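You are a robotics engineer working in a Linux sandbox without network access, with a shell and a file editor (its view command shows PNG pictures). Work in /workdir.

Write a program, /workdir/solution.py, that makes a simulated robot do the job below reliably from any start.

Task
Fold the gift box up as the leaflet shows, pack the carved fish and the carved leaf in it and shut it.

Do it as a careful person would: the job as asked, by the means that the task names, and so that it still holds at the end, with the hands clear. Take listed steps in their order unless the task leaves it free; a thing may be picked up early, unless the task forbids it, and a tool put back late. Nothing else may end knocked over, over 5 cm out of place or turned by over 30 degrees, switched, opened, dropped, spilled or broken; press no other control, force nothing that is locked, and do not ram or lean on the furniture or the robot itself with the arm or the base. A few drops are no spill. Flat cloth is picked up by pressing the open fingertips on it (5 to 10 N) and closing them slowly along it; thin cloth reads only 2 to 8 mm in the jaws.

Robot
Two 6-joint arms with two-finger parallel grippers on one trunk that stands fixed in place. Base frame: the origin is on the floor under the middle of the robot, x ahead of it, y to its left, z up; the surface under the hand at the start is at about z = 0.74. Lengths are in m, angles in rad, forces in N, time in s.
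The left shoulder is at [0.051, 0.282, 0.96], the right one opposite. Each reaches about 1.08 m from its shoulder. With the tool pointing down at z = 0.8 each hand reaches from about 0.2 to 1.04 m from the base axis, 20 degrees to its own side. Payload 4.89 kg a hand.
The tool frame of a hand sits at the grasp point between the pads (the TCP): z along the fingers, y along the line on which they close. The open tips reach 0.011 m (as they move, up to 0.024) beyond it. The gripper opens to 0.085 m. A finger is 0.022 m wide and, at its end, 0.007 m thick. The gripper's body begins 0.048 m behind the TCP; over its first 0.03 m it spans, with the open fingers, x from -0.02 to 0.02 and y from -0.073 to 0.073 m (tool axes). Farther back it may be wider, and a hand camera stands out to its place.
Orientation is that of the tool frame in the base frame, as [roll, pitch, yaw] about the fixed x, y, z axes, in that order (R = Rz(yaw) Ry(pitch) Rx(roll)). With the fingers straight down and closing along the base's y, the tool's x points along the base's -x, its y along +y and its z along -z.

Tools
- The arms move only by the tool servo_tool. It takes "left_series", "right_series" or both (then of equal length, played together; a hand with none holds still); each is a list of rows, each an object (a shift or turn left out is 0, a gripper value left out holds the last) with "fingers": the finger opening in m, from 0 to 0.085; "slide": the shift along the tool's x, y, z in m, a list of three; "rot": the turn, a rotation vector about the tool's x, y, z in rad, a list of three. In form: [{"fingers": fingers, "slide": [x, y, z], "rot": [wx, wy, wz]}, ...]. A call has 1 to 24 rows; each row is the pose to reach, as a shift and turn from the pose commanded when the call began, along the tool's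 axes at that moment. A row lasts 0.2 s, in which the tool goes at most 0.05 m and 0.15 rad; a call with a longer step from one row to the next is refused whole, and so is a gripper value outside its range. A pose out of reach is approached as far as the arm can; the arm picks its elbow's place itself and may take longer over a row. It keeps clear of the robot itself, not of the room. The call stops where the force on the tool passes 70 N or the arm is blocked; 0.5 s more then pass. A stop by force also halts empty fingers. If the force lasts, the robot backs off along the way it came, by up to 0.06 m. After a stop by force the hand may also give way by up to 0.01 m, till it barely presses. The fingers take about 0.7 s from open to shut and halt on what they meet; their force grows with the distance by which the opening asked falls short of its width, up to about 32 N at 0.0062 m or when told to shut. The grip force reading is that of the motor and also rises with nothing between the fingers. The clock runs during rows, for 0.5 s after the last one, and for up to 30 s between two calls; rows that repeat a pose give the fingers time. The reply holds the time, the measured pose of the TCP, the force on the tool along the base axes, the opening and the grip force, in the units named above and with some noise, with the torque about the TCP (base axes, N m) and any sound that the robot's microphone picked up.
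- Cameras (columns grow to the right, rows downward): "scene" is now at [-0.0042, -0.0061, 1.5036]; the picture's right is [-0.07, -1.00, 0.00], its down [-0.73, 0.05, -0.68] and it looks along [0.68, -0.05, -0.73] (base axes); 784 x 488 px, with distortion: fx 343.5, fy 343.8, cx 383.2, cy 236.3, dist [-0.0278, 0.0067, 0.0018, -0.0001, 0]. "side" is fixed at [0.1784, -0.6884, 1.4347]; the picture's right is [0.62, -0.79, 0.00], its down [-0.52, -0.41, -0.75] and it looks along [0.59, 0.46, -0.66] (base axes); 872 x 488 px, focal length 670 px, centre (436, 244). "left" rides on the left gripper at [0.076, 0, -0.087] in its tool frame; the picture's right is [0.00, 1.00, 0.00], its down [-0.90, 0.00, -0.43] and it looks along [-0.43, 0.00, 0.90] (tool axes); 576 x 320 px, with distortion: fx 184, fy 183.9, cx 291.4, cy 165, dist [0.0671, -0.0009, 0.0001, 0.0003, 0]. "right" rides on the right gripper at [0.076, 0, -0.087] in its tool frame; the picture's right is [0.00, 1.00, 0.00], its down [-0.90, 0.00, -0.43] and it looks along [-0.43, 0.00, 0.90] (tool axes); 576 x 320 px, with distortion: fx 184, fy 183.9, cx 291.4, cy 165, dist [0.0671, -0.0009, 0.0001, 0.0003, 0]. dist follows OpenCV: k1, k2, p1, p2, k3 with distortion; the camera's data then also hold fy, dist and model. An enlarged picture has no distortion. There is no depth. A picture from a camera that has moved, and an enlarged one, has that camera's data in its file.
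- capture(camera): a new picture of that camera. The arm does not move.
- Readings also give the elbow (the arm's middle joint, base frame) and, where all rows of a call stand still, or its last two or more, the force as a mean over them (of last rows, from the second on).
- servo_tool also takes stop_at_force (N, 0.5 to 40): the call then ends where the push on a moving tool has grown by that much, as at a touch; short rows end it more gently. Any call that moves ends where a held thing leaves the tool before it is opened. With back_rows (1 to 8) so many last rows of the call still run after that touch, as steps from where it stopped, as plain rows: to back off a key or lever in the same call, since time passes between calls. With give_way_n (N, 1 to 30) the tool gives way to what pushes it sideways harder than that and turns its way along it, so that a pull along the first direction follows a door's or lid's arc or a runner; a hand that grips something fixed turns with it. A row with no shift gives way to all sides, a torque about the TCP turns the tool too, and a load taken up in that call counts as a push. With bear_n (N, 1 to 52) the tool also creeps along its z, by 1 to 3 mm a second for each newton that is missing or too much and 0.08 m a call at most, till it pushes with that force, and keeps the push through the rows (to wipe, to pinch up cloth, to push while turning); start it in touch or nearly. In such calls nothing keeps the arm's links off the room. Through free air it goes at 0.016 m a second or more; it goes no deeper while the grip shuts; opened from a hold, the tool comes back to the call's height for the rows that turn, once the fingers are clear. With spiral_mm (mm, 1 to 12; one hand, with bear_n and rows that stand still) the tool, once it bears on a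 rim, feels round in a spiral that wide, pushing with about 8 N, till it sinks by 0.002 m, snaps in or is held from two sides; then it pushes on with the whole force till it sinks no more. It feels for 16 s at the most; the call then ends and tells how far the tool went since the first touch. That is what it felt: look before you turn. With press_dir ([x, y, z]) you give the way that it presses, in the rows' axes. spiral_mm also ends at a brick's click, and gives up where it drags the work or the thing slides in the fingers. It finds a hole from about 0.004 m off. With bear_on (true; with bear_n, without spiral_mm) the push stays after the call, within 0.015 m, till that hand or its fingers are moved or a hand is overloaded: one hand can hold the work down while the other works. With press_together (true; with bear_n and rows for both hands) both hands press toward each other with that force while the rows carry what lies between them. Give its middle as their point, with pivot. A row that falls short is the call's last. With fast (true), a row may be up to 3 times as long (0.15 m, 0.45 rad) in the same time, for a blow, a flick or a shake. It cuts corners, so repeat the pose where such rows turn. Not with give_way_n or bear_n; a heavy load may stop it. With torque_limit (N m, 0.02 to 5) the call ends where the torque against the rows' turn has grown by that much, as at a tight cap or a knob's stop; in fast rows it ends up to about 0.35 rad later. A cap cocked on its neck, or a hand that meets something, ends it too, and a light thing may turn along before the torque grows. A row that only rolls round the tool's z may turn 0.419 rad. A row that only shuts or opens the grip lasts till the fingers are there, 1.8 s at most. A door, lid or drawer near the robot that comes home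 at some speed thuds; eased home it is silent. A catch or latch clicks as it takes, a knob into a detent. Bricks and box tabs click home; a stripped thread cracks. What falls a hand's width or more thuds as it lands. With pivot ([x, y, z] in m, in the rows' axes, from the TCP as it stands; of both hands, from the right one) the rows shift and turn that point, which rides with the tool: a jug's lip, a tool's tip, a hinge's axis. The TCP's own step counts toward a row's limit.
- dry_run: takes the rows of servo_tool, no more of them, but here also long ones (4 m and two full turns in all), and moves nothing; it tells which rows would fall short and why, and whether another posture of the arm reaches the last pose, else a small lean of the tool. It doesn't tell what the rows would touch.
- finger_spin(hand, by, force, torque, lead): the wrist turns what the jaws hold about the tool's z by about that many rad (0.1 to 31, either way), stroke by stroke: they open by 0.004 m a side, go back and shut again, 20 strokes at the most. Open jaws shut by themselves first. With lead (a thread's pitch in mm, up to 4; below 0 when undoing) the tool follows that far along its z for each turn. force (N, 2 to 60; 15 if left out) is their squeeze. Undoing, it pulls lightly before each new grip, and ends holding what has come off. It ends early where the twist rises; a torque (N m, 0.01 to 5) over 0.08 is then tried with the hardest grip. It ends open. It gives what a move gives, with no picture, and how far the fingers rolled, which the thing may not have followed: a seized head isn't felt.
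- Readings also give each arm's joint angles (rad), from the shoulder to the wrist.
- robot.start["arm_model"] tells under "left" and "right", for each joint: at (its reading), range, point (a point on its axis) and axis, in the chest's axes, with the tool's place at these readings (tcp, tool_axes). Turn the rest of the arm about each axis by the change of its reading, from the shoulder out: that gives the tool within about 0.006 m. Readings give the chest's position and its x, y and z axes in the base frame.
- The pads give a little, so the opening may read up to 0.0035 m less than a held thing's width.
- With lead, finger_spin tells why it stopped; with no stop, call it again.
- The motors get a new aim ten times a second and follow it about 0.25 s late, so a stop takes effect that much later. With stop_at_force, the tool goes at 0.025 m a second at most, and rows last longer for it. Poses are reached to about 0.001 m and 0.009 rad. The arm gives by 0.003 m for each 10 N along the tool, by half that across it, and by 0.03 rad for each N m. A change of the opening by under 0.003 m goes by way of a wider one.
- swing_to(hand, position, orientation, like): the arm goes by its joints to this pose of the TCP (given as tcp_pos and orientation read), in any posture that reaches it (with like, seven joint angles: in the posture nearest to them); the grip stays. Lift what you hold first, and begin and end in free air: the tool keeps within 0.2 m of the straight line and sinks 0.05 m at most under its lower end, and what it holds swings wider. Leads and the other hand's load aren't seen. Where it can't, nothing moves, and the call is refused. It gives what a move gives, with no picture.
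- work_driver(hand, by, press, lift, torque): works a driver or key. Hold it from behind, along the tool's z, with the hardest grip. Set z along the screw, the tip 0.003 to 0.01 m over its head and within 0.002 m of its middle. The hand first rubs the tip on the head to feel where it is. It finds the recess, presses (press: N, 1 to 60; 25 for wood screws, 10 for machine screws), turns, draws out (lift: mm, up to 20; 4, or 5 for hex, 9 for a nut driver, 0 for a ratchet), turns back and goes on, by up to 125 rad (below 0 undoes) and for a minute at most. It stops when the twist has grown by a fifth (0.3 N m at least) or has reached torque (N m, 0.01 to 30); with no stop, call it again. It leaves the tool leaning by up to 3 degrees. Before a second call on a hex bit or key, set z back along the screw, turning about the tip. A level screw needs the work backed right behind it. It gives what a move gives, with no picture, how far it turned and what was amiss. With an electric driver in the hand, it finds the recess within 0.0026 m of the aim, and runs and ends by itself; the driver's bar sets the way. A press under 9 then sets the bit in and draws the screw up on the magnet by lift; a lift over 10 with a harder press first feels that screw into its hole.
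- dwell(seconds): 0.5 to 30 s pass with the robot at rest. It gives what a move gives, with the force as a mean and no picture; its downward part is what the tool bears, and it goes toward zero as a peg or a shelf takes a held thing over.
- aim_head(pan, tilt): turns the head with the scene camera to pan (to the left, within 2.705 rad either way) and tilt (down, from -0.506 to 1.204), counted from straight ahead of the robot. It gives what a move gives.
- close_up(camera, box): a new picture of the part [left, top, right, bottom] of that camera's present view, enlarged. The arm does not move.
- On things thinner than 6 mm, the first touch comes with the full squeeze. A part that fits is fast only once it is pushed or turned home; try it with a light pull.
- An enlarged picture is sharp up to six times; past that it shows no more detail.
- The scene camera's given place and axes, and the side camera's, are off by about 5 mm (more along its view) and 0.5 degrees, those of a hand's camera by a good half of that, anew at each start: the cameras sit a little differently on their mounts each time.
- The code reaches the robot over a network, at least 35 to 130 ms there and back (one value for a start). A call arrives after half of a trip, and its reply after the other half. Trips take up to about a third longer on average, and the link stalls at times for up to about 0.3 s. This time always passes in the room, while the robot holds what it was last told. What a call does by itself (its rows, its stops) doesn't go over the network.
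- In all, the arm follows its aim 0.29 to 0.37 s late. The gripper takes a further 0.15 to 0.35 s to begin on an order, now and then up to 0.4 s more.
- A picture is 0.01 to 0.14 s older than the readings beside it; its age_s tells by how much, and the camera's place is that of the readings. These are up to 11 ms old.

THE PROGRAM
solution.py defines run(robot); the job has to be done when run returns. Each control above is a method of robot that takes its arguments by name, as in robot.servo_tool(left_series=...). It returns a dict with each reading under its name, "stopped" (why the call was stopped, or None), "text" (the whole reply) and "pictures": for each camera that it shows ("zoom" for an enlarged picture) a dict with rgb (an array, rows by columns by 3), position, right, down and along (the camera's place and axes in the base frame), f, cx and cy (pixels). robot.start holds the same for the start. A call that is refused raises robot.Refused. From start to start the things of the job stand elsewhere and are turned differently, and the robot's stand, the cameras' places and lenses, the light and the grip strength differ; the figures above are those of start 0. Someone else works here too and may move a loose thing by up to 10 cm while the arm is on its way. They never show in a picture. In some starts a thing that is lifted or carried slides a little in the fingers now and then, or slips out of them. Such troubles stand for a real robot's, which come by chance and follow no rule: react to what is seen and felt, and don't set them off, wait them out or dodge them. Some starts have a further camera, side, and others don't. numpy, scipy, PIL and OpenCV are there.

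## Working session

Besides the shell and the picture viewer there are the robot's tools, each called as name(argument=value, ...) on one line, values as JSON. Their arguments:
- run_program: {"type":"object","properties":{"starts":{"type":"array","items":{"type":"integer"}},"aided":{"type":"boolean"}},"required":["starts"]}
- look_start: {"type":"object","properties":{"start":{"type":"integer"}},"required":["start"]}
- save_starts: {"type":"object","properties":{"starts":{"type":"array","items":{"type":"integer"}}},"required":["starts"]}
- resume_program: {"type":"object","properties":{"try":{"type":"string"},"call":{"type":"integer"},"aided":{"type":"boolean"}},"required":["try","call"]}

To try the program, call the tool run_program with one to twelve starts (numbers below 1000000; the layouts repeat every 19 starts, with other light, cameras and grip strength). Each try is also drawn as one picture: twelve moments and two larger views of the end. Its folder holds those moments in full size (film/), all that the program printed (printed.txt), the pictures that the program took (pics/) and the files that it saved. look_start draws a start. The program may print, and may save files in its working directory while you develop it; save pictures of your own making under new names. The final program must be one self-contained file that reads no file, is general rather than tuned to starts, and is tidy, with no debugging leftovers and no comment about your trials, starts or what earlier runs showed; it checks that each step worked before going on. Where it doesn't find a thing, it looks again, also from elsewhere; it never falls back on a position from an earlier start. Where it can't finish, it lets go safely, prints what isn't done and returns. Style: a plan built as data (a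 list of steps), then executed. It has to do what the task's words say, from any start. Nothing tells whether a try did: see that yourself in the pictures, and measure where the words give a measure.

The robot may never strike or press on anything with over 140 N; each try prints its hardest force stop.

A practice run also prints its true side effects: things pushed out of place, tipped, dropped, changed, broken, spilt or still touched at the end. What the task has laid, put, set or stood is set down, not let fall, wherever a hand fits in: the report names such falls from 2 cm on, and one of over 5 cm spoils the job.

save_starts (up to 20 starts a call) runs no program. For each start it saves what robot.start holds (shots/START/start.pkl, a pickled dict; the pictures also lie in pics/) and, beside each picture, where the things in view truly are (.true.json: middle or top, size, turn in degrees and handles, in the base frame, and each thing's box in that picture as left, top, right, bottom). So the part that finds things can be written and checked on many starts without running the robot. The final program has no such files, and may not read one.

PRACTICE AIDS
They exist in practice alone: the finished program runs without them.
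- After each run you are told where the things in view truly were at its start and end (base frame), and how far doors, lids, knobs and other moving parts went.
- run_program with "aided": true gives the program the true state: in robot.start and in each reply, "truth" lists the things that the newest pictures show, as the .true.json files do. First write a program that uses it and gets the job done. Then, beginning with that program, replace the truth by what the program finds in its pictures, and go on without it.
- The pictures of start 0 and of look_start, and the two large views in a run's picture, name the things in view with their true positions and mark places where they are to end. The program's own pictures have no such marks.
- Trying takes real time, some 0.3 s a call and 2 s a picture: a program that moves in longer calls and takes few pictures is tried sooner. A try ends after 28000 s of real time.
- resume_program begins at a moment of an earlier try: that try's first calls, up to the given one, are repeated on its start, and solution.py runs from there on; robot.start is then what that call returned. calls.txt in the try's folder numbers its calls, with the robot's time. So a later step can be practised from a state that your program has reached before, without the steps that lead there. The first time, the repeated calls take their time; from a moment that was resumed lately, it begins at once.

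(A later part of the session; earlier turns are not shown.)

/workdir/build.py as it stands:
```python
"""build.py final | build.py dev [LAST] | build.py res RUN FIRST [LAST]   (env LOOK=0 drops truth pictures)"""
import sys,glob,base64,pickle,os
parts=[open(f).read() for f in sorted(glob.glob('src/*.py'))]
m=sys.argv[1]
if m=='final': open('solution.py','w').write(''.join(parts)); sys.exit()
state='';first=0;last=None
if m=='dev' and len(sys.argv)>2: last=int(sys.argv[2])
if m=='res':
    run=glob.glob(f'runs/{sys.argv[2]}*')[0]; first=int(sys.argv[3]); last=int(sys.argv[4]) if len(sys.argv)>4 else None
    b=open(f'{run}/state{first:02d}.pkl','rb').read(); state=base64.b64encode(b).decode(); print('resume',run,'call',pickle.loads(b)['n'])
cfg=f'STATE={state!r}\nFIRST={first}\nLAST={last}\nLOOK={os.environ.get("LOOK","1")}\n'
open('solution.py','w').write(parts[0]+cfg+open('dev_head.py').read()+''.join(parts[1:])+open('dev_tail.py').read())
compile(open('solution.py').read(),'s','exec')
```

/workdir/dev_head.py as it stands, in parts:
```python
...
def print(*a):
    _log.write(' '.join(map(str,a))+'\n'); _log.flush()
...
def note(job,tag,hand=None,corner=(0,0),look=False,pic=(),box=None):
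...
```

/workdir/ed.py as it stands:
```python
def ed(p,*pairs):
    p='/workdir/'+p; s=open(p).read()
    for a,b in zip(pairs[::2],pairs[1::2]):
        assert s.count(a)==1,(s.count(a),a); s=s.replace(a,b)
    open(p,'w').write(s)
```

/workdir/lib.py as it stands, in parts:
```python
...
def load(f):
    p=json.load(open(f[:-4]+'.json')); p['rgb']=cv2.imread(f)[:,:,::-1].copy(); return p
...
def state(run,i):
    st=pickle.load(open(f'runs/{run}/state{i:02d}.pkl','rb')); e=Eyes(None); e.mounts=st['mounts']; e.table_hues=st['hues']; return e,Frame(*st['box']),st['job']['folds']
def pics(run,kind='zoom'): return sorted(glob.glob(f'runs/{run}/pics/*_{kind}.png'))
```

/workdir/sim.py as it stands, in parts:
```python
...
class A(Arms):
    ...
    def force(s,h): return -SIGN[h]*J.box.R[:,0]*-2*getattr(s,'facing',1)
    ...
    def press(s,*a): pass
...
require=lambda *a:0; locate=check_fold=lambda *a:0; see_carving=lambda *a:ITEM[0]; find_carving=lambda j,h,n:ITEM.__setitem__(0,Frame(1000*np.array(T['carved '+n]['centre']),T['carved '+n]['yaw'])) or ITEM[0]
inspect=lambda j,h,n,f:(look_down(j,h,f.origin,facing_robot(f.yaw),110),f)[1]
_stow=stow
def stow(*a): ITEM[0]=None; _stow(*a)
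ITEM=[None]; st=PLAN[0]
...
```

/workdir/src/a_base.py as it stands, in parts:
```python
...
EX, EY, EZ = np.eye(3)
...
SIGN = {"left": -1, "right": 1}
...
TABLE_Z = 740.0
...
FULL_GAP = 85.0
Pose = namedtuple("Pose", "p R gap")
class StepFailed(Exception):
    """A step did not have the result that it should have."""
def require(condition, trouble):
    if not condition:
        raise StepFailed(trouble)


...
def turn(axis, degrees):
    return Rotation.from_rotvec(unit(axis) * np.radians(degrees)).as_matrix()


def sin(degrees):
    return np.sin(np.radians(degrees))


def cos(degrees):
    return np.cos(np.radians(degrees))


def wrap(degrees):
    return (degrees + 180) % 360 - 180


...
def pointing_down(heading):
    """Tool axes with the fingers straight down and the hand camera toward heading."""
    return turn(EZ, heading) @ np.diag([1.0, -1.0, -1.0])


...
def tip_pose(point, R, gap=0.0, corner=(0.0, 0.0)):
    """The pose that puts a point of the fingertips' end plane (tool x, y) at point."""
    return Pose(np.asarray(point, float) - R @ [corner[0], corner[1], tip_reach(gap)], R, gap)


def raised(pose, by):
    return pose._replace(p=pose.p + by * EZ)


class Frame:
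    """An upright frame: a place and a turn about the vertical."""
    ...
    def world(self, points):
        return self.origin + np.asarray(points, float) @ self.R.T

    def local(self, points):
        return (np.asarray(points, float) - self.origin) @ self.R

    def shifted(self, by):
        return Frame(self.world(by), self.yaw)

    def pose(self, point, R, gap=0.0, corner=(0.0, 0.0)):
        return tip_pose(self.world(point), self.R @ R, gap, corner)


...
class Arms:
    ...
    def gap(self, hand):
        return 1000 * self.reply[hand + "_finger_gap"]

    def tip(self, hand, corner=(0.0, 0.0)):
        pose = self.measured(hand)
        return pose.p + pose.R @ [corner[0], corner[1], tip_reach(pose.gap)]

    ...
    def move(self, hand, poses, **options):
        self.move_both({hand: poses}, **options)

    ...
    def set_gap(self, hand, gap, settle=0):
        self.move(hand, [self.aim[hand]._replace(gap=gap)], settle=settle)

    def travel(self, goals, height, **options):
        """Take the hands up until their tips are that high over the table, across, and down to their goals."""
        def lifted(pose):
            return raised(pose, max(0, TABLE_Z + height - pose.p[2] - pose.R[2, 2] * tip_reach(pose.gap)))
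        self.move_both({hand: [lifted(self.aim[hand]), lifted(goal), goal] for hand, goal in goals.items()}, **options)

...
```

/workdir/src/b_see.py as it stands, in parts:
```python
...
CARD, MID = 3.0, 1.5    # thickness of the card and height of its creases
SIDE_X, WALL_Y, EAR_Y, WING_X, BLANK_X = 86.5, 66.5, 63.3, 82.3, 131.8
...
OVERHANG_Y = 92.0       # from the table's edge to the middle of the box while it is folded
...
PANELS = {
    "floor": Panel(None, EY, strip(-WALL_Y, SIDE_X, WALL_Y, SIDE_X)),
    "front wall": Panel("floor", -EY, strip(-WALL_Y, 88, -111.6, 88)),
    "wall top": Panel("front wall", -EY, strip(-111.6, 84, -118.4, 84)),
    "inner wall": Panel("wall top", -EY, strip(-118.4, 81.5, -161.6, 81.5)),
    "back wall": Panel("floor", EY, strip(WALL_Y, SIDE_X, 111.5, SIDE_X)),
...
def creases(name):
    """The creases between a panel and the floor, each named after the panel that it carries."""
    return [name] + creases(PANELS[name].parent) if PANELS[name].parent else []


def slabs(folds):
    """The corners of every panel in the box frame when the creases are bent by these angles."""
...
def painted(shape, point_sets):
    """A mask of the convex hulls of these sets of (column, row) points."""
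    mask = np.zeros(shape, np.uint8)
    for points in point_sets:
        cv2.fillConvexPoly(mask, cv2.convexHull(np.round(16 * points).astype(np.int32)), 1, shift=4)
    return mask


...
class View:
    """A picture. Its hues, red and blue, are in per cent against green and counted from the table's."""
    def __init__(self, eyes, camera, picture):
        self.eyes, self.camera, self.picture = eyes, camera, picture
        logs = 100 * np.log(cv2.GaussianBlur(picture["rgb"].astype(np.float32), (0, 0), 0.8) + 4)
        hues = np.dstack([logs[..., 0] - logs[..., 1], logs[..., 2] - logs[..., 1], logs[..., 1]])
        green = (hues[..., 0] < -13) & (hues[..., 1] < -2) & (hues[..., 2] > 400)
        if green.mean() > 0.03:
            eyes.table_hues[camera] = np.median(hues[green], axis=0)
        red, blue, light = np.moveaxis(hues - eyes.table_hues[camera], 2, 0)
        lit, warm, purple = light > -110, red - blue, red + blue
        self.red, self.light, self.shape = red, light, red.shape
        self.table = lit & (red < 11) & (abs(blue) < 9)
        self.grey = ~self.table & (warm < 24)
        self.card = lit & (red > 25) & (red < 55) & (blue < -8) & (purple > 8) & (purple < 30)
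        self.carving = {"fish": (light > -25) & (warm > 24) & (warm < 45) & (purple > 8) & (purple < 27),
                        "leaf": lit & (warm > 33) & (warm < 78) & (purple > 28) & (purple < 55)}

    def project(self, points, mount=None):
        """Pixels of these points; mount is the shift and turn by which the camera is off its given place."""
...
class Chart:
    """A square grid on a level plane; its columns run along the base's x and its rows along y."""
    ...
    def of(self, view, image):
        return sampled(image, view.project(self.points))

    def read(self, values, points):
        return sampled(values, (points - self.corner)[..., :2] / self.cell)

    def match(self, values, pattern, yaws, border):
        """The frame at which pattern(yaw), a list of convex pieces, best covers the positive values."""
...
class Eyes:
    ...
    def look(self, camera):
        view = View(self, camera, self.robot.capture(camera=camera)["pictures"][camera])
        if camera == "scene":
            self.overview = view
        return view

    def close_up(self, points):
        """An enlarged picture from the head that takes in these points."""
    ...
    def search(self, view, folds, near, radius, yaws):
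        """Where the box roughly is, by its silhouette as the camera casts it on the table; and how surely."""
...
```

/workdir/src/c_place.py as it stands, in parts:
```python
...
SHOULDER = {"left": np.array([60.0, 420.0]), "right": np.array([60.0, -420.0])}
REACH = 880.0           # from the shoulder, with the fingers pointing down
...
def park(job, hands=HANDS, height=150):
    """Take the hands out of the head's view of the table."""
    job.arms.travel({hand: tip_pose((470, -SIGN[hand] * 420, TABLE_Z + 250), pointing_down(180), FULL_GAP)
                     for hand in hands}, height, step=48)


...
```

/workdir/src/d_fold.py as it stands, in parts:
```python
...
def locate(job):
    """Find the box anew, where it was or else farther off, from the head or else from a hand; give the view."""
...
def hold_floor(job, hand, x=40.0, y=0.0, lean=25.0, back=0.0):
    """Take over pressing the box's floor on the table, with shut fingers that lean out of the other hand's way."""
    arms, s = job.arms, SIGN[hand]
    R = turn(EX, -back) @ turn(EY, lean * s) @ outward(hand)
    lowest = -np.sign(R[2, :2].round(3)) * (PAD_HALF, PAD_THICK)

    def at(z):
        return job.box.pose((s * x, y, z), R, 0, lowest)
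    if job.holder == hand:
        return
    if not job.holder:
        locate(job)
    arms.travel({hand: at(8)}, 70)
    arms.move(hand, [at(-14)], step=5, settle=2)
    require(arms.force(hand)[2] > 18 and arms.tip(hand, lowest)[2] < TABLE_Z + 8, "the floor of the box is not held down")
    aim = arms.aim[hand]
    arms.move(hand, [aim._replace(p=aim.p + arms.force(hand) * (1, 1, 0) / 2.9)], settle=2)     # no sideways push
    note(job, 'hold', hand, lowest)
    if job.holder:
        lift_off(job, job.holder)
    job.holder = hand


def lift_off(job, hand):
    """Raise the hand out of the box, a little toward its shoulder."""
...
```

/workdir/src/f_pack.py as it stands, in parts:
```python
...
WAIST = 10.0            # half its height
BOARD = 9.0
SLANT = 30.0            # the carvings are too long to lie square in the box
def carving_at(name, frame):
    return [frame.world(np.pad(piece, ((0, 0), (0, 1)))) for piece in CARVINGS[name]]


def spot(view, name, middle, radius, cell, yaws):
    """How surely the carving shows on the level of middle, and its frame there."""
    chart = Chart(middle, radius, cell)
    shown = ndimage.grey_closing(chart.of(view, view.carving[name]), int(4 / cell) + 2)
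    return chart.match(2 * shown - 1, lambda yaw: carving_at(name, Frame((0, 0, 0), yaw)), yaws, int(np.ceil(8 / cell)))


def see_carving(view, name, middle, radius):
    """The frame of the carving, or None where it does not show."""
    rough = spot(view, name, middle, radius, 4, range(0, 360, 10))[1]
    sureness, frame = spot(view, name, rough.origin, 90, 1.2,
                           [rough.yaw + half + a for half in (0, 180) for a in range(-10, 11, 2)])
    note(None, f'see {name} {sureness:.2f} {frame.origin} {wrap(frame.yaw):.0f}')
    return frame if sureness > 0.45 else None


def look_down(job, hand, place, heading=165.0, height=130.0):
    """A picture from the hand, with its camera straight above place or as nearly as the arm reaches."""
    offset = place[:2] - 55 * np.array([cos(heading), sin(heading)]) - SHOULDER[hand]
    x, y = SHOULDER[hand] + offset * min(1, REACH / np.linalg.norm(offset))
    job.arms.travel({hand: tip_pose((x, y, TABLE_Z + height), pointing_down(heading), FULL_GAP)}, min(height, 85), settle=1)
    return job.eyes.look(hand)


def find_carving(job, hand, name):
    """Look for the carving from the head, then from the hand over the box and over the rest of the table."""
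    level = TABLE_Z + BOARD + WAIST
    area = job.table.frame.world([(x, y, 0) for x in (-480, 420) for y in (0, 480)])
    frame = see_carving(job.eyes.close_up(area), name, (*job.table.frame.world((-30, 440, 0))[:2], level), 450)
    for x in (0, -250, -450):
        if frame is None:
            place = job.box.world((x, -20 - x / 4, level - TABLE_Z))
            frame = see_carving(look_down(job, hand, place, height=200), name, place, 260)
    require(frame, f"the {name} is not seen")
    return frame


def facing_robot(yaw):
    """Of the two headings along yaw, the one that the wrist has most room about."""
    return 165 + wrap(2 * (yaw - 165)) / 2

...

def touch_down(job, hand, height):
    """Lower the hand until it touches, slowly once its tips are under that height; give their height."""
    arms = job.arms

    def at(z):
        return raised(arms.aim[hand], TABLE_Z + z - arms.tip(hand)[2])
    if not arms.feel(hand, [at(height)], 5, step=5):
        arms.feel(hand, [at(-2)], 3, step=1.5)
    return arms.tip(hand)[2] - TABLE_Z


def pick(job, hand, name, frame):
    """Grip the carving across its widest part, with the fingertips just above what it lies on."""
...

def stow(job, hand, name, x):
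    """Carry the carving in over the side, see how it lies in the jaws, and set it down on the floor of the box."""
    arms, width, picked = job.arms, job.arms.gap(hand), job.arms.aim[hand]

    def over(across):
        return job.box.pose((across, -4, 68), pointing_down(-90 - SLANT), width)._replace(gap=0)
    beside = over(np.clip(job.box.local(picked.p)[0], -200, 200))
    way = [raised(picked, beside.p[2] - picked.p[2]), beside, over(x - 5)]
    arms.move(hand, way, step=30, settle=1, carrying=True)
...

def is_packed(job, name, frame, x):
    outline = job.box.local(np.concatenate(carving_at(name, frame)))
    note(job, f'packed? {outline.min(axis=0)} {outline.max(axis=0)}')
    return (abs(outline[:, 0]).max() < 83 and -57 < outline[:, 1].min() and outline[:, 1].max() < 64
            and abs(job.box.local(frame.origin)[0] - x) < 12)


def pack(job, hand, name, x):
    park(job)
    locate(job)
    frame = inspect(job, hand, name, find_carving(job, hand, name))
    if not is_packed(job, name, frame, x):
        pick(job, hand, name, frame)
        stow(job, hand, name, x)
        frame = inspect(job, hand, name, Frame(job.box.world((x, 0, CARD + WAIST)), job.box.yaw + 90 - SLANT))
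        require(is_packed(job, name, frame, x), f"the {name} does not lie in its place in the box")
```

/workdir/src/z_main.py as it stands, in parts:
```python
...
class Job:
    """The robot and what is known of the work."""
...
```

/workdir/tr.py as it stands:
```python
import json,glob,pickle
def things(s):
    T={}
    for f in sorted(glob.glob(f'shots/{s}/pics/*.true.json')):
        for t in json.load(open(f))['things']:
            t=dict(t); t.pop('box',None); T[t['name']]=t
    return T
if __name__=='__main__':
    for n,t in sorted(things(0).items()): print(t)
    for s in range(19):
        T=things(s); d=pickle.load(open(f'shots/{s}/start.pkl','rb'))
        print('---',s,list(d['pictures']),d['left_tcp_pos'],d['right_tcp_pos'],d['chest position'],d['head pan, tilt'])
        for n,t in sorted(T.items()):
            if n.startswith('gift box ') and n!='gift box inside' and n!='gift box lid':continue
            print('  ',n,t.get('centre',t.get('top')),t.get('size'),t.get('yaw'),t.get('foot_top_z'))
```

View /workdir/pics/a.png

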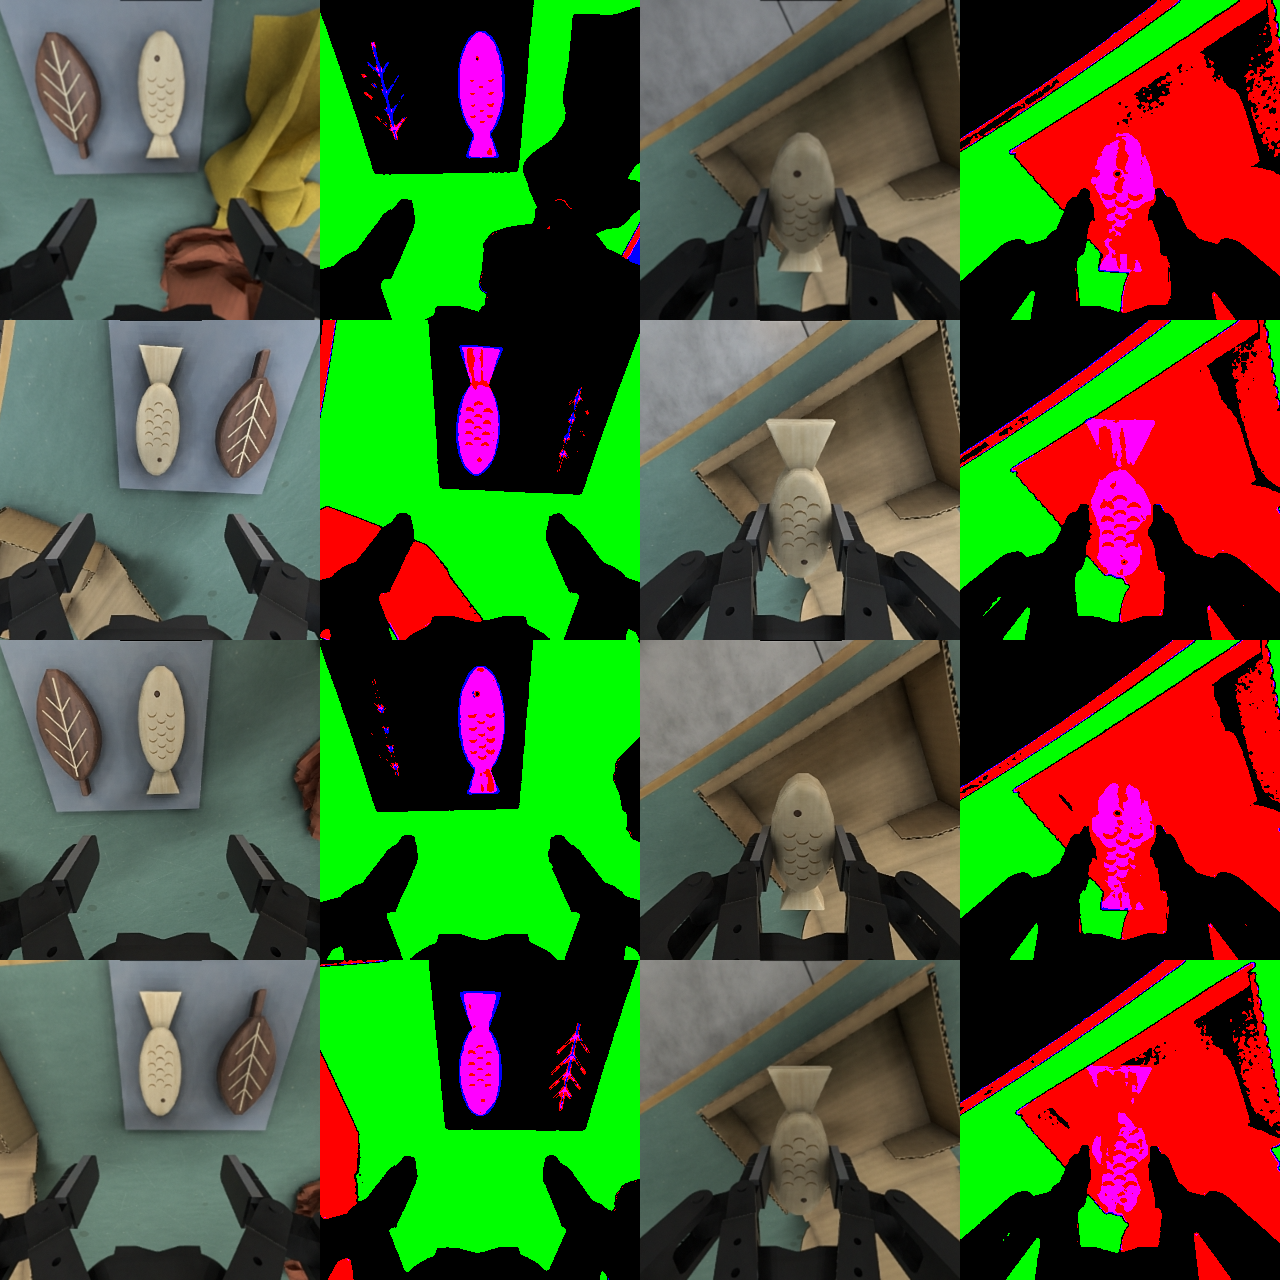

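```bash
cd /workdir && cat > t5.py <<'EOF'
exec(open('lib.py').read())
rows=[]
def hue(v):
    logs = 100 * np.log(cv2.GaussianBlur(v.picture["rgb"].astype(np.float32), (0, 0), 0.8) + 4)
    return np.moveaxis(np.dstack([logs[..., 0] - logs[..., 1], logs[..., 2] - logs[..., 1], logs[..., 1]])-v.eyes.table_hues[v.camera],2,0)
for s in (20,21,25,26):
    run=f'036_start{s}'; e,box,folds=state(run,12); F=pics(run,'left')
    F=[f for f in F if int(f.split('/')[-1][:3])>100][:3]
    row=[]
    for f in F[1:3]:
        v=View(e,'left',load(f)); im=v.picture['rgb'][:,:,::-1]; r,b,l=hue(v)
        m=cv2.applyColorMap(np.clip((r-b-30)*255/40,0,255).astype(np.uint8),cv2.COLORMAP_JET)
        row+=[im[:,150:430],m[:,150:430]]
    rows.append(np.hstack(row))
cv2.imwrite('pics/a.png',np.vstack(rows[:4]))
EOF
python t5.py
```

```text
(no output)
```

View /workdir/pics/a.png

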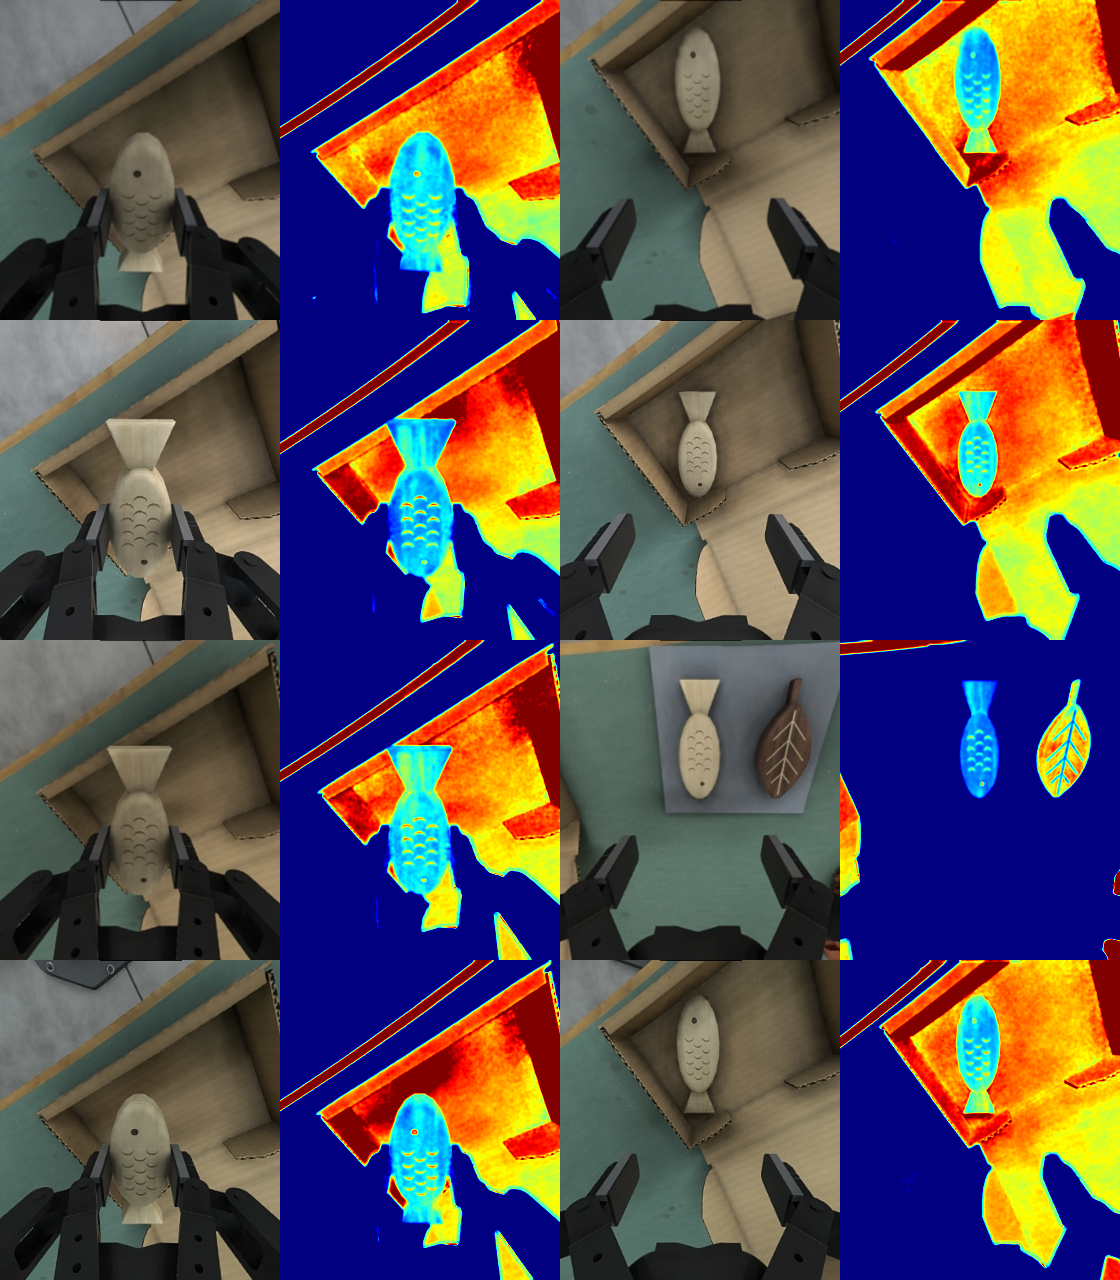

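```bash
cd /workdir && python - <<'EOF'
from ed import ed
ed('src/b_see.py','''        self.carving = {"fish": (light > -25) & (warm > 24) & (warm < 45) & (purple > 8) & (purple < 27),
                        "leaf": lit & (warm > 33) & (warm < 78) & (purple > 28) & (purple < 55)}
''','''        self.carving = {        # the woods differ little from the card, so several limits are tried
            "fish": [(light > -60) & (purple > 6) & (purple < 28) & (warm > 24) & (warm < most) for most in (44, 48, 52, 56)],
            "leaf": [lit & (warm > 30) & (warm < 80) & (purple > least) & (purple < 58) for least in (24, 28, 32)]}
''')
ed('src/f_pack.py','''    shown = ndimage.grey_closing(chart.of(view, view.carving[name]), int(4 / cell) + 2)
    return chart.match(2 * shown - 1, lambda yaw: carving_at(name, Frame((0, 0, 0), yaw)), yaws, int(np.ceil(8 / cell)))
''','''    shown = [2 * ndimage.grey_closing(chart.of(view, mask), int(4 / cell) + 2) - 1 for mask in view.carving[name]]
    matches = [chart.match(values, lambda yaw: carving_at(name, Frame((0, 0, 0), yaw)), yaws, int(np.ceil(8 / cell)))
               for values in shown]
    return max(matches, key=lambda match: match[0])
''')
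EOF
cat > t6.py <<'EOF'
exec(open('lib.py').read())
import sys
def both(v,name,mid,rad):
    out=[]
    for k in range(2):
        rough=spot(v,name,mid,rad,4,range(0,360,10))[1]
        s,f=spot(v,name,rough.origin,90,1.2,[rough.yaw+h+a for h in(0,180) for a in range(-10,11,2)])
        out.append(f'{s:.2f} {box.local(f.origin)[:2].round()} {wrap(f.yaw):.0f}')
        m=painted(v.shape,[v.project(f.world([(x,y,0) for x in(-65,65) for y in(-33,33)]))])==0
        v.carving[name]=[a&m for a in v.carving[name]]
    return ' | false '.join(out)
for s in map(int,sys.argv[1:]):
    run=f'036_start{s}'; e,box,folds=state(run,12); num=lambda f:int(f.split('/')[-1][:3])
    F=[f for f in pics(run,'left') if num(f)>100][:3]; Z=pics(run); log=open(f'runs/{run}/log.txt').read()
    tr=lambda tag:np.array(re.search(tag+r'.*?fish\[(.*?)\]',log).group(1).split(),float)
    print(s,'truth',tr('packed'),tr('carried'),tr('] down: l'))
    z=[f for f in Z if num(f)<num(F[0])][-1]; mid=box.world((0,350,19))*(1,0,1)+(0,30,0)
    for n in('fish','leaf'): print('  head',n,both(View(e,'scene',load(z)),n,mid,450))
    z=[f for f in Z if num(f)>num(F[2]) and abs(load(f)['f']-load(z)['f'])<1]
    if z: print('  head2',both(View(e,'scene',load(z[0])),'fish',mid,450))
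    for f,t,r in zip(F,('packed','carried','] down: l'),(180,100,180)): print('  hand',t,both(View(e,'left',load(f)),'fish',box.world(tr(t))+(0,0,1),r))
EOF
(python t6.py 20 21 22 23 >/tmp/a.txt & python t6.py 24 25 26 30 > /tmp/b.txt; wait); cat /tmp/a.txt /tmp/b.txt | sed -E 's/ +/ /g'
```

```text
20 truth [-320. 6. 18.] [38. 4. 72.] [37. -1. 12.]
 head fish 0.83 [-319. 2.] -174 | false 0.48 [-563. 103.] 6
 head leaf 0.91 [-236. 11.] -176 | false 0.01 [-549. 431.] -40
 head2 0.79 [35. -3.] 150 | false 0.48 [-565. 103.] 6
 hand packed 0.91 [-320. 6.] -174 | false 0.02 [-314. -96.] -162
 hand carried 0.77 [38. 4.] 148 | false 0.58 [-34. 56.] 32
 hand ] down: l 0.93 [34. -1.] 152 | false 0.49 [ 75. 152.] -92
21 truth [-275. 44. 18.] [ 28. -11. 75.] [39. 8. 12.]
 head fish 0.67 [-274. 36.] -64 | false 0.65 [-88. 227.] -180
 head leaf 0.72 [-315. 119.] -58 | false 0.48 [-639. 274.] -170
 head2 0.86 [37. 7.] -32 | false 0.66 [-87. 228.] -180
 hand packed 0.92 [-275. 44.] -64 | false 0.13 [ -5. -16.] -90
 hand carried 0.76 [ 27. -10.] -30 | false 0.58 [-52. 75.] 42
 hand ] down: l 0.94 [38. 9.] -30 | false 0.51 [-39. 116.] -92
22 truth [-349. 95. 18.] [37. 5. 74.] [36. -1. 13.]
 head fish 0.71 [-351. 98.] 150 | false 0.65 [ 68. 145.] -12
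 head leaf 0.86 [-276. 54.] 154 | false -0.02 [-662. 430.] -46
 head2 0.81 [34. -4.] 148 | false 0.68 [ 69. 143.] -14
 hand packed 0.91 [-350. 95.] 152 | false 0.02 [ -78. -174.] 162
 hand carried 0.82 [37. 5.] 150 | false 0.57 [-53. 83.] -168
 hand ] down: l 0.94 [36. -2.] 150 | false 0.51 [-71. 148.] 46
23 truth [-286. 228. 18.] [38. 4. 76.] [35. -0. 12.]
 head fish 0.71 [-282. 218.] -138 | false 0.52 [-675. 606.] -162
 head leaf 0.79 [-220. 282.] -152 | false -0.03 [-591. 425.] -40
 head2 0.85 [33. -3.] 150 | false 0.57 [-47. 0.] -166
 hand packed 0.92 [-285. 228.] -138 | false 0.02 [-376. 318.] -72
 hand carried 0.76 [38. 4.] 150 | false 0.59 [-47. 79.] -160
 hand ] down: l 0.91 [34. -1.] 152 | false 0.52 [-19. 122.] -78
24 truth [-291. 174. 18.] [37. 3. 75.] [38. 1. 12.]
 head fish 0.74 [-287. 164.] -150 | false 0.54 [275. 607.] 28
 head leaf 0.81 [-211. 201.] 18 | false 0.58 [281. 619.] -24
 head2 0.81 [36. -4.] 146 | false 0.54 [273. 607.] 26
 hand packed 0.90 [-291. 174.] -150 | false 0.02 [-17. -92.] 162
 hand carried 0.76 [36. 2.] 150 | false 0.56 [-27. 53.] -154
 hand ] down: l 0.93 [37. -1.] 148 | false 0.54 [ 93. 147.] -46
25 truth [-249. -6. 18.] [ 27. -12. 74.] [ 24. -23. 57.]
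 head fish 0.78 [-248. -14.] -6 | false 0.49 [-652. 661.] -172
 head leaf 0.89 [-331. 2.] -4 | false 0.00 [-641. 427.] 140
 head2 0.78 [-248. -5.] -6 | false 0.50 [-652. 661.] -172
 hand packed 0.91 [-248. -5.] -6 | false 0.02 [-332. -1.] 4
 hand carried 0.73 [ 27. -13.] -30 | false 0.52 [-31. 56.] 40
 hand ] down: l 0.49 [ 73. 158.] -30 | false 0.53 [ -2. 131.] 136
26 truth [-305. 54. 18.] [36. 5. 72.] [37. 0. 12.]
 head fish 0.65 [-303. 47.] 92 | false 0.52 [-11. -19.] 80
 head leaf 0.82 [-301. -29.] 90 | false 0.35 [294. 654.] 160
 head2 0.83 [36. -5.] 148 | false 0.53 [285. 636.] -154
 hand packed 0.92 [-307. 54.] 92 | false 0.02 [ -31. -212.] 162
 hand carried 0.85 [36. 5.] 150 | false 0.57 [-53. 97.] -160
 hand ] down: l 0.92 [36. -2.] 148 | false 0.53 [-30. 123.] 96
30 truth [-324. 78. 18.] [35. 3. 74.] [37. -1. 12.]
 head fish 0.80 [-324. 75.] -174 | false 0.53 [ 23. -13.] 100
 head leaf 0.88 [-241. 86.] -176 | false 0.21 [-637. 252.] 160
 head2 0.81 [36. -4.] 148 | false 0.54 [-13. 20.] 132
 hand packed 0.92 [-324. 78.] -174 | false 0.02 [ -52. -190.] 162
 hand carried 0.82 [35. 3.] 150 | false 0.51 [-47. 82.] 30
 hand ] down: l 0.93 [37. -1.] 148 | false 0.44 [-25. 123.] 86
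```

```bash
cd /workdir && python - <<'EOF'
s=open('src/f_pack.py').read()
a=s.index('def spot'); b=s.index('def touch_down')
s=s[:a]+'''def spot(view, name, middle, radius, cell, yaws):
    chart = Chart(middle, radius, cell)
    shown = [2 * ndimage.grey_closing(chart.of(view, mask), int(4 / cell) + 2) - 1 for mask in view.carving[name]]
    matches = [chart.match(values, lambda yaw: carving_at(name, Frame((0, 0, 0), yaw)), yaws, int(np.ceil(8 / cell)))
               for values in shown]
    return max(matches, key=lambda match: match[0])


def see_carving(view, name, middle, radius, sureness):
    """The frame of the carving on the level of middle, or None where it does not show so surely."""
    rough = spot(view, name, middle, radius, 4, range(0, 360, 10))[1]
    yaws = [rough.yaw + half + a for half in (0, 180) for a in range(-10, 11, 2)]
    score, frame = spot(view, name, rough.origin, 90, 1.2, yaws)
    note(None, f'see {name} {score:.2f} {frame.origin} {wrap(frame.yaw):.0f}')
    return frame if score > sureness else None


def facing_robot(yaw):
    """Of the two headings along yaw, the one that the wrist has most room about."""
    return 165 + wrap(2 * (yaw - 165)) / 2


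def look_down(job, hand, frame, height=145.0):
    """A picture from the hand, with its camera straight above the frame or as nearly as the arm reaches."""
    heading = facing_robot(frame.yaw)
    offset = frame.origin[:2] - 55 * np.array([cos(heading), sin(heading)]) - SHOULDER[hand]
    x, y = SHOULDER[hand] + offset * min(1, REACH / np.linalg.norm(offset))
    job.arms.travel({hand: tip_pose((x, y, TABLE_Z + height), pointing_down(heading), FULL_GAP)}, 140, settle=1)
    return job.eyes.look(hand)


def inspect(job, hand, name, frame):
    """The frame of the carving as the hand sees it from right above, or None where it is not."""
    for _ in range(3):
        last, frame = frame, see_carving(look_down(job, hand, frame), name, frame.origin, 200, 0.64)
        if frame is None or np.linalg.norm(frame.origin - last.origin) < 25:
            return frame


def sightings(job, hand, name):
    """Where the carving may be: as seen from the head, then from the hand over the box and over the table."""
    box, level, s = job.box, BOARD + WAIST, SIGN[hand]
    view = job.eyes.close_up(box.world([(s * x, y, 0) for x in (-130, 560) for y in (-OVERHANG_Y, 400)]))
    hidden = [box.world(corners) for panel, corners in zip(PANELS, slabs(job.folds)) if "lid" in creases(panel)]
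    for _ in range(3):
        shown = painted(view.shape, map(view.project, hidden)) == 0
        view.carving[name] = [mask & shown for mask in view.carving[name]]
        frame = see_carving(view, name, box.world((s * 215, 230, level)), 350, 0.4)
        if frame:
            yield frame
            hidden += carving_at(name, frame)
    for x, y in ((0, 0), (280, 30), (280, 220)):
        place = box.shifted((s * x, y, level))
        frame = see_carving(look_down(job, hand, Frame(place.origin, 180), 190), name, place.origin, 260, 0.55)
        if frame:
            yield frame


def find_carving(job, hand, name):
    for sighting in sightings(job, hand, name):
        in_reach = np.linalg.norm(sighting.origin[:2] - SHOULDER[hand]) < REACH + 60
        if in_reach and SIGN[hand] * job.box.local(sighting.origin)[0] > -SIDE_X:
            frame = inspect(job, hand, name, sighting)
            if frame:
                return frame
    raise StepFailed(f"the {name} is not seen")


'''+s[b:]
a=s.index('def stow'); b=s.index('def is_packed')
s=s[:a]+'''def place_for(job, name, x, yaw):
    """The carving's frame in the box, aslant and nearest to yaw, with room in front of it for the lid's flap."""
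    frame = Frame(job.box.world((x, 0, CARD + WAIST)), yaw + wrap(2 * (job.box.yaw + 90 - SLANT - yaw)) / 2)
    ys = job.box.local(np.concatenate(carving_at(name, frame)))[:, 1]
    return Frame(job.box.world((x, 5 - (ys.min() + ys.max()) / 2, CARD + WAIST)), frame.yaw)


def stow(job, hand, name, frame, x):
    """Carry the carving in over the side, see how it lies in the jaws, and set it down; give its place."""
    arms, width, picked = job.arms, job.arms.gap(hand), job.arms.aim[hand]
    beside, over = (job.box.pose((across, 0, 68), pointing_down(-90 - SLANT), width)._replace(gap=0)
                    for across in (np.clip(job.box.local(picked.p)[0], -200, 200), x))
    way = [raised(picked, over.p[2] - picked.p[2]), beside, over]
    arms.move(hand, way, step=30, settle=1, carrying=True)
    require(arms.gap(hand) > width - 15, f"the {name} slipped out of the jaws")
    locate(job)
    swing = over.R @ picked.R.T
    held = Frame(over.p + swing @ (frame.origin - picked.p), frame.yaw + np.degrees(np.arctan2(swing[1, 0], swing[0, 0])))
    held = see_carving(job.eyes.look(hand), name, arms.tip(hand) + (0, 0, WAIST - 3), 90, 0.65) or held
    place = place_for(job, name, x, held.yaw)
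    swing = turn(EZ, place.yaw - held.yaw)
    above = Pose(np.append((place.origin + swing @ (over.p - held.origin))[:2], over.p[2]), swing @ over.R, 0)
    note(job, f'carried {(above.p - over.p) @ job.box.R}', hand)
    arms.move(hand, [above], step=15, settle=1, carrying=True)
    blocked = touch_down(job, hand, 14) > 24 and arms.gap(hand) > width - 15
    note(job, 'down', hand)
    if blocked:
        arms.move(hand, [above] + way[::-1], step=30, settle=1, carrying=True)
        touch_down(job, hand, 24)
    arms.set_gap(hand, width + 9, settle=2)
    lift_off(job, hand)
    require(not blocked, f"the {name} does not go into the box")
    return place


'''+s[b:]
a=s.index('def pack(')
s=s[:a]+'''def pack(job, hand, name, x):
    park(job)
    locate(job)
    frame = find_carving(job, hand, name)
    if not is_packed(job, name, frame, x):
        pick(job, hand, name, frame)
        frame = inspect(job, hand, name, stow(job, hand, name, frame, x))
        require(frame and is_packed(job, name, frame, x), f"the {name} does not lie in its place in the box")


'''
open('src/f_pack.py','w').write(s)
EOF
sed -E "s/array//g; s/ +/ /g; s/\[ /[/g" runs/036_start30/log.txt | sed -n '/== 6/,/== 11/p' | cut -c1-200; for k in '] 130:' '] 86:' '] pushed' '] edge' '] on top' '] 42:' '] caged'; do echo "$k"; grep -hF "$k" runs/036*/log.txt | grep -oE 'F\[[^]]*\]' | sed -E "s/ +/ /g; s/\[ /[/g" | tr '\n' ' '; echo; done; grep -h "locate" runs/036*/log.txt | awk '{print $4}' | sort -n | head -5 | tr '\n' ' '; grep -h "check" runs/036*/log.txt | sed -E 's/.*check ([a-z ]+) [0-9-]+ ([0-9-]+):.*/\2 \1/' | sort -n | head -8 | tr '\n' ';'
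```

```text
[70 149s] == 6 fold the right front ear in (247): box[0.7 -0.6 1. ] 0.4/0 LS86 RS85 LFE86 RFE87 LBE94 RBE91
[72 151s] locate 675 670 [-0.4 -0.6] d[-0.4 -0.6] 0.1: box[0.7 -1.6 1. ] 0.4/0 LS86 RS85 LFE86 RFE87 LBE94 RBE91
[75 157s] hold: l tip[1.2 38.7 -0.7] F[1.1 -0.8 25.5] g0.0 box[1.1 -0.9 1. ] 0.3/0 LS86 RS85 LFE86 RFE87 LBE94 RBE91
[76 157s] locate 715 710 [-0.1 0.1] d[-0.1 0.1] 0.0: box[1.1 -0.9 1. ] 0.3/0 LS86 RS85 LFE86 RFE87 LBE94 RBE91
[78 165s] 20: r tip[15.3 -130.9 16.8] F[-0.2 -5.8 0. ] g49.2 box[1.1 -1. 1. ] 0.3/0 LS86 RS85 LFE86 RFE87 LBE94 RBE91 FW12 WT10 IW9
[80 170s] 130: r tip[15.4 -64.3 31.9] F[-0.2 -3.4 0.9] g48.5 box[1.1 -1. 1. ] 0.3/0 LS86 RS85 LFE86 RFE87 LBE94 RBE91 FW8 WT118 IW10
[83 175s] under: r tip[14.9 -82.5 28.4] F[-0. 0.7 -0.3] g84.8 box[1.1 -1. 1. ] 0.3/0 LS86 RS85 LFE86 RFE87 LBE94 RBE91 WT60 IW1
[84 178s] 86: r tip[15.6 -43.7 74. ] F[-0.6 -2.8 0. ] g85.4 box[1.1 -1. 1. ] 0.3/0 LS85 RS85 LFE89 RFE89 LBE94 RBE91 FW85 WT60 IW1
[84 178s] == 7 raise the front wall (296): box[1.1 -1. 1. ] 0.3/0 LS85 RS85 LFE89 RFE89 LBE94 RBE91 FW85 WT60 IW1
 >> 86 ['stopped in row 19 (right hand): the held thing left the tool; the commanded pose is now the measured one']
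[87 187s] down: r tip[14.5 -56.3 9.7] F[-0.6 -1. 1.4] g27.3 box[1.1 -2. 1. ] 0.3/0 LS91 RS91 LFE90 RFE90 LBE93 RBE91 FW90 WT98 IW55
[89 191s] lean 14: r tip[15.2 -60.6 11. ] F[1.3 2.2 0. ] g16.0 box[1.1 -1. 2. ] 0.3/1 WT75
[90 192s] lean -5: r tip[15.3 -60.9 13.1] F[1.8 -1.5 8.4] g15.4 box[1.1 -0. 2. ] 0.3/1 WT71 IW99
[91 194s] lean 14: r tip[15.4 -61.8 11.7] F[-0. 7.4 3. ] g13.6 box[1.1 -0. 5. ] 0.3/4 WT71 IW108
 >> 92 ['heard: click, click']
[92 196s] lean -5: r tip[15.1 -63. 11.1] F[-0.6 -3.8 5.7] g10.6 box[1.1 1. 2. ] 0.3/0 WT82 IW99
[96 203s] seated: r tip[30.1 -61.9 47.4] F[-0.6 -1.6 16.4] g0.0 box[1.1 -0. 1. ] 0.3/0 WT84
[98 206s] == 8 roll the front wall over and lock its tabs (345): box[1.1 -0. 2. ] 0.3/0 
[100 208s] locate 1230 1230 [1. -0.1] d[1. -0.1] 0.2: box[1.1 -0. 2. ] 0.3/0 
[102 213s] gripped: r tip[39. -63.6 23.4] F[0. 0. 0.] g9.4 box[0.2 0.1 2. ] 0.1/0 
[107 223s] upright: l tip[-104. 63.8 114.5] F[0.6 1.1 -0.5] g24.3 box[1.2 -0.9 3. ] 0.1/0 BW79 LID9 LW4
[109 227s] pinched: l tip[-61.5 74.3 143.4] F[0.5 -0.3 -0.2] g3.2 box[1.2 0.1 2. ] 0.1/0 BW81 LID9
[113 233s] seated: l tip[-61.9 74. 143.2] F[0.3 0.7 2.8] g2.9 box[1.2 0.1 2. ] 0.1/0 LID9
[113 233s] == 9 raise the back wall (383): box[1.2 0.1 2. ] 0.1/0 LID9
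[115 239s] pushed: l tip[-69.3 73.2 135. ] F[0.4 -0.2 3.1] g3.6 r tip[-0.3 47.4 161.1] F[0. 1.2 5. ] g0.0 box[0.2 -1.9 1. ] -0.9/0 BW80 LID10 FLAP112
[116 241s] == 10 fold the lid's flap in (397): fish[-325. 80. 18.] leaf[-242. 90. 18.] box[0.2 -1.9 2. ] 0.1/0 BW80 LID10 FLAP57
[121 251s] turned: l tip[-61.8 73.8 142.8] F[0.1 0.5 2.8] g2.8 r tip[83.1 63.1 117.6] F[0.3 -0.7 0.5] g3.2 fish[-325. 80. 18.] leaf[-242. 90. 18.] box[1.2 -1.9 2. ] 0.1/0 BW79 LID11 FLAP57 RW88
[126 261s] turned: l tip[-82.3 63.3 114.5] F[0.9 -0.3 0.1] g3.1 r tip[89.9 65. 117.9] F[-1.4 0. 1.2] g3.0 fish[-325. 80. 18.] leaf[-242. 90. 18.] box[0.2 -0.9 1. ] -0.9/0 BW80 LID10 FLAP57 LW88 RW46
[132 271s] gripped: l tip[-38.2 -62.4 24.3] F[0.1 -0.4 -0.1] g9.3 fish[-325. 80. 18.] leaf[-242. 90. 18.] box[-0.8 0.1 2. ] -0.9/0 LID9 FLAP57 RW46
[138 281s] locate 765 765 [-1.8 0.5] d[-1.8 0.5] -0.3: fish[-325. 80. 18.] leaf[-242. 90. 18.] box[-1.8 1.1 1. ] 0.1/0 BW36 RW44
[138 281s] check back wall 66593 13099: fish[-324. 78. 18.] leaf[-241. 88. 18.] box[-0.1 0.6 1. ] 0.4/0 BW36 RW44
[138 281s] == 11 fold the lid's wings in (465): fish[-324. 78. 18.] leaf[-241. 88. 18.] box[-0.1 0.6 1. ] 0.4/0 BW36 RW44
] 130:
F[1. -3.2 0.8] F[0.3 -2.5 1.6] F[0.7 -2.7 1.8] F[-0.3 -3.5 1. ] F[-1.1 -2.7 0.9] F[-1.5 -3. 1.2] F[1.1 -2.9 1.3] F[-0.2 -3.4 0.9] 
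] 86:
F[-0.1 -3. 1.3] F[0. -3.5 1.6] F[-1.3 -2.9 0.6] F[0.3 -3.2 1. ] F[-0.2 -3.3 1.5] F[0.3 -3.4 1.2] F[0.7 -2.9 1.4] F[-0.6 -2.8 0. ] 
] pushed
F[2. -0.3 2.8] F[-0.6 1.3 5.5] F[0.7 0.5 2.8] F[0.1 -0. 4.8] F[1.3 -0.1 2.9] F[0.1 0.5 5.2] F[1.1 -0.3 2.4] F[0.3 0.7 5.4] F[0.8 -0.1 3. ] F[-1.6 0.8 4.7] F[0.7 0.2 2.6] F[0.4 0.3 4.4] F[0.5 -0.5 -0.1] F[0. 0.7 4.9] F[0.4 -0.2 3.1] F[0. 1.2 5. ] 
] edge
F[17.6 -0.1 1.5] F[-20. -2.2 9. ] F[19. -1.6 4. ] F[-17. -2.3 3.3] F[17.4 0.1 1.5] F[-18.7 -1.8 7.2] F[18.2 -1.6 4.8] F[-19.9 -1.6 6.8] F[17. 0.3 1.8] F[-16. -1.3 5.9] F[18.4 0.4 4.7] F[-18.9 -1.7 5.8] F[20.9 1.1 5.7] F[-21. -1.4 7.1] F[16.6 -0.6 1.5] F[-21.8 -3.2 7.5] 
] on top
F[1.3 -0.9 3.1] F[1. -1.2 3.3] F[0.4 -0.6 2.7] 
] 42:
F[-5.7 -0.4 2.3] F[4.8 -0.5 0.4] F[-6.2 0.5 -0.4] F[5.9 -1.1 3.4] F[-5.6 -0. -0.1] F[5.2 -0.8 2.4] 
] caged
F[-5.9 0.4 2.6] F[5.9 0.1 0.7] F[-4.5 0.3 0.7] F[4.9 0.1 1.4] F[-5.2 0.6 0.5] F[5. -0.5 0.6] F[-2.7 -0.1 0.1] F[3.3 0.2 1. ] F[-4.8 0.3 -0.1] F[4.6 0.1 -0.1] F[-3.4 0.2 0.3] F[3.7 -0.4 0.2] F[-4.1 1. 0.8] F[3.6 -0.9 0.3] F[-5.3 -0.1 0.3] F[5. 0.2 -0.5] 
310 320 330 335 340 410 right back ear;428 right back ear;468 right front ear;478 right back ear;487 left front ear;541 right back ear;547 left front ear;567 left front ear;
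```

```bash
cd /workdir && python - <<'EOF'
from ed import ed
ed('src/d_fold.py','''    require(arms.force(hand)[2] > 18 and arms.tip(hand, lowest)[2] < TABLE_Z + 8, "the floor of the box is not held down")
''','''    require(arms.tip(hand, lowest)[2] < TABLE_Z + 8, "something lies on the floor of the box")
    arms.press(hand, -EZ, 34)
''')
ed('sim.py','''inspect=lambda j,h,n,f:(look_down(j,h,f.origin,facing_robot(f.yaw),110),f)[1]''','''inspect=lambda j,h,n,f:(look_down(j,h,f),f)[1]''','ITEM[0]=None; _stow(*a)','ITEM[0]=None; return _stow(*a)')
EOF
(python sim.py 2 6 > /tmp/a.txt 2>&1 &  python sim.py 11 5 > /tmp/b.txt 2>&1; wait); cat /tmp/a.txt /tmp/b.txt | sed -E 's/np\.(int|float)64//g' | cut -c1-330
cat > t7.py <<'EOF'
exec(open('lib.py').read())
note=lambda j,t,*a,**k:print('   ',t)
for s in (21,26):
    run=f'036_start{s}'; e,box,folds=state(run,12); num=lambda f:int(f.split('/')[-1][:3])
    F=[f for f in pics(run,'left') if num(f)>100][:3]; z=[f for f in pics(run) if num(f)<num(F[0])][-1]
    J=Job.__new__(Job); J.box=box; J.folds=folds; J.eyes=e; e.close_up=lambda p:View(e,'scene',load(z)); look_down=lambda *a:View(e,'left',load(F[0]))
    print([box.local(f.origin).round() for f in sightings(J,'left','fish')])
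for s in range(19):
    T=things(s); print(s,[(1000*np.array(T[n]['centre'][:2])).astype(int).tolist() for n in('carved fish','carved leaf') if n in T],end='; ')
EOF
python t7.py; python build.py dev
```

```text
2 [ 624. -180.] -90 leg1[(180), (0)] 17:arm=117@tuck_flap:1202
6 [ 620. -190.] -90 leg1[(180), (0)] 17:arm=117@tuck_flap:1202
11 [ 568. -240.] -90 leg1[(180), (0)] 17:arm=115@tuck_flap:1202
5 [ 620. -110.] -90 leg1[(180), (0)] 17:arm=121@tuck_flap:1202
    see fish 0.67 [666.1  95.6 759. ] -64
    see fish 0.60 [ 724.9 -215.6  759. ] 96
    see fish 0.45 [ 610.1 -200.8  759. ] 90
    see fish 0.57 [ 770.4 -148.4  759. ] -38
    see fish 0.92 [675.6  95.5 759. ] -62
    see fish 0.92 [674.8  96.3 759. ] -62
[array([-275.,   35.,   19.]), array([36., 95., 19.]), array([ 22., -19.,  19.]), array([-31., 141.,  19.]), array([-274.,   45.,   19.]), array([-275.,   44.,   19.])]
    see fish 0.65 [573.5 274.6 759. ] 92
    see fish 0.57 [616.3 -62.6 759. ] 94
    see fish 0.51 [504.7 -15.4 759. ] 80
    see fish 0.62 [656.3  -8.5 759. ] 128
    see fish 0.93 [580.9 277.9 759. ] 92
    see fish 0.92 [580.5 278.6 759. ] 92
[array([-303.,   46.,   19.]), array([34., 94., 19.]), array([-12., -18.,  19.]), array([-21., 133.,  19.]), array([-306.,   54.,   19.]), array([-307.,   53.,   19.])]
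0 [[705, 243], [717, 160]]; 1 [[633, 214], [641, 130]]; 2 [[675, 96], [748, 136]]; 3 [[669, 130], [630, 56]]; 4 [[748, 141], [805, 79]]; 5 [[797, 194], [842, 123]]; 6 [[623, 59], [631, 143]]; 7 [[581, 277], [497, 271]]; 8 [[702, 144], [785, 136]]; 9 [[635, 179], [718, 194]]; 10 [[676, 267], [673, 183]]; 11 [[656, 84], [665, 0]]; 12 [[708, 320], [630, 288]]; 13 [[552, 91], [617, 145]]; 14 [[605, 177], [631, 257]]; 15 [[698, 180], [777, 151]]; 16 [[701, 79], [705, 163]]; 17 [[748, 296], [793, 225]]; 18 [[627, 278], [709, 258]]; 
```

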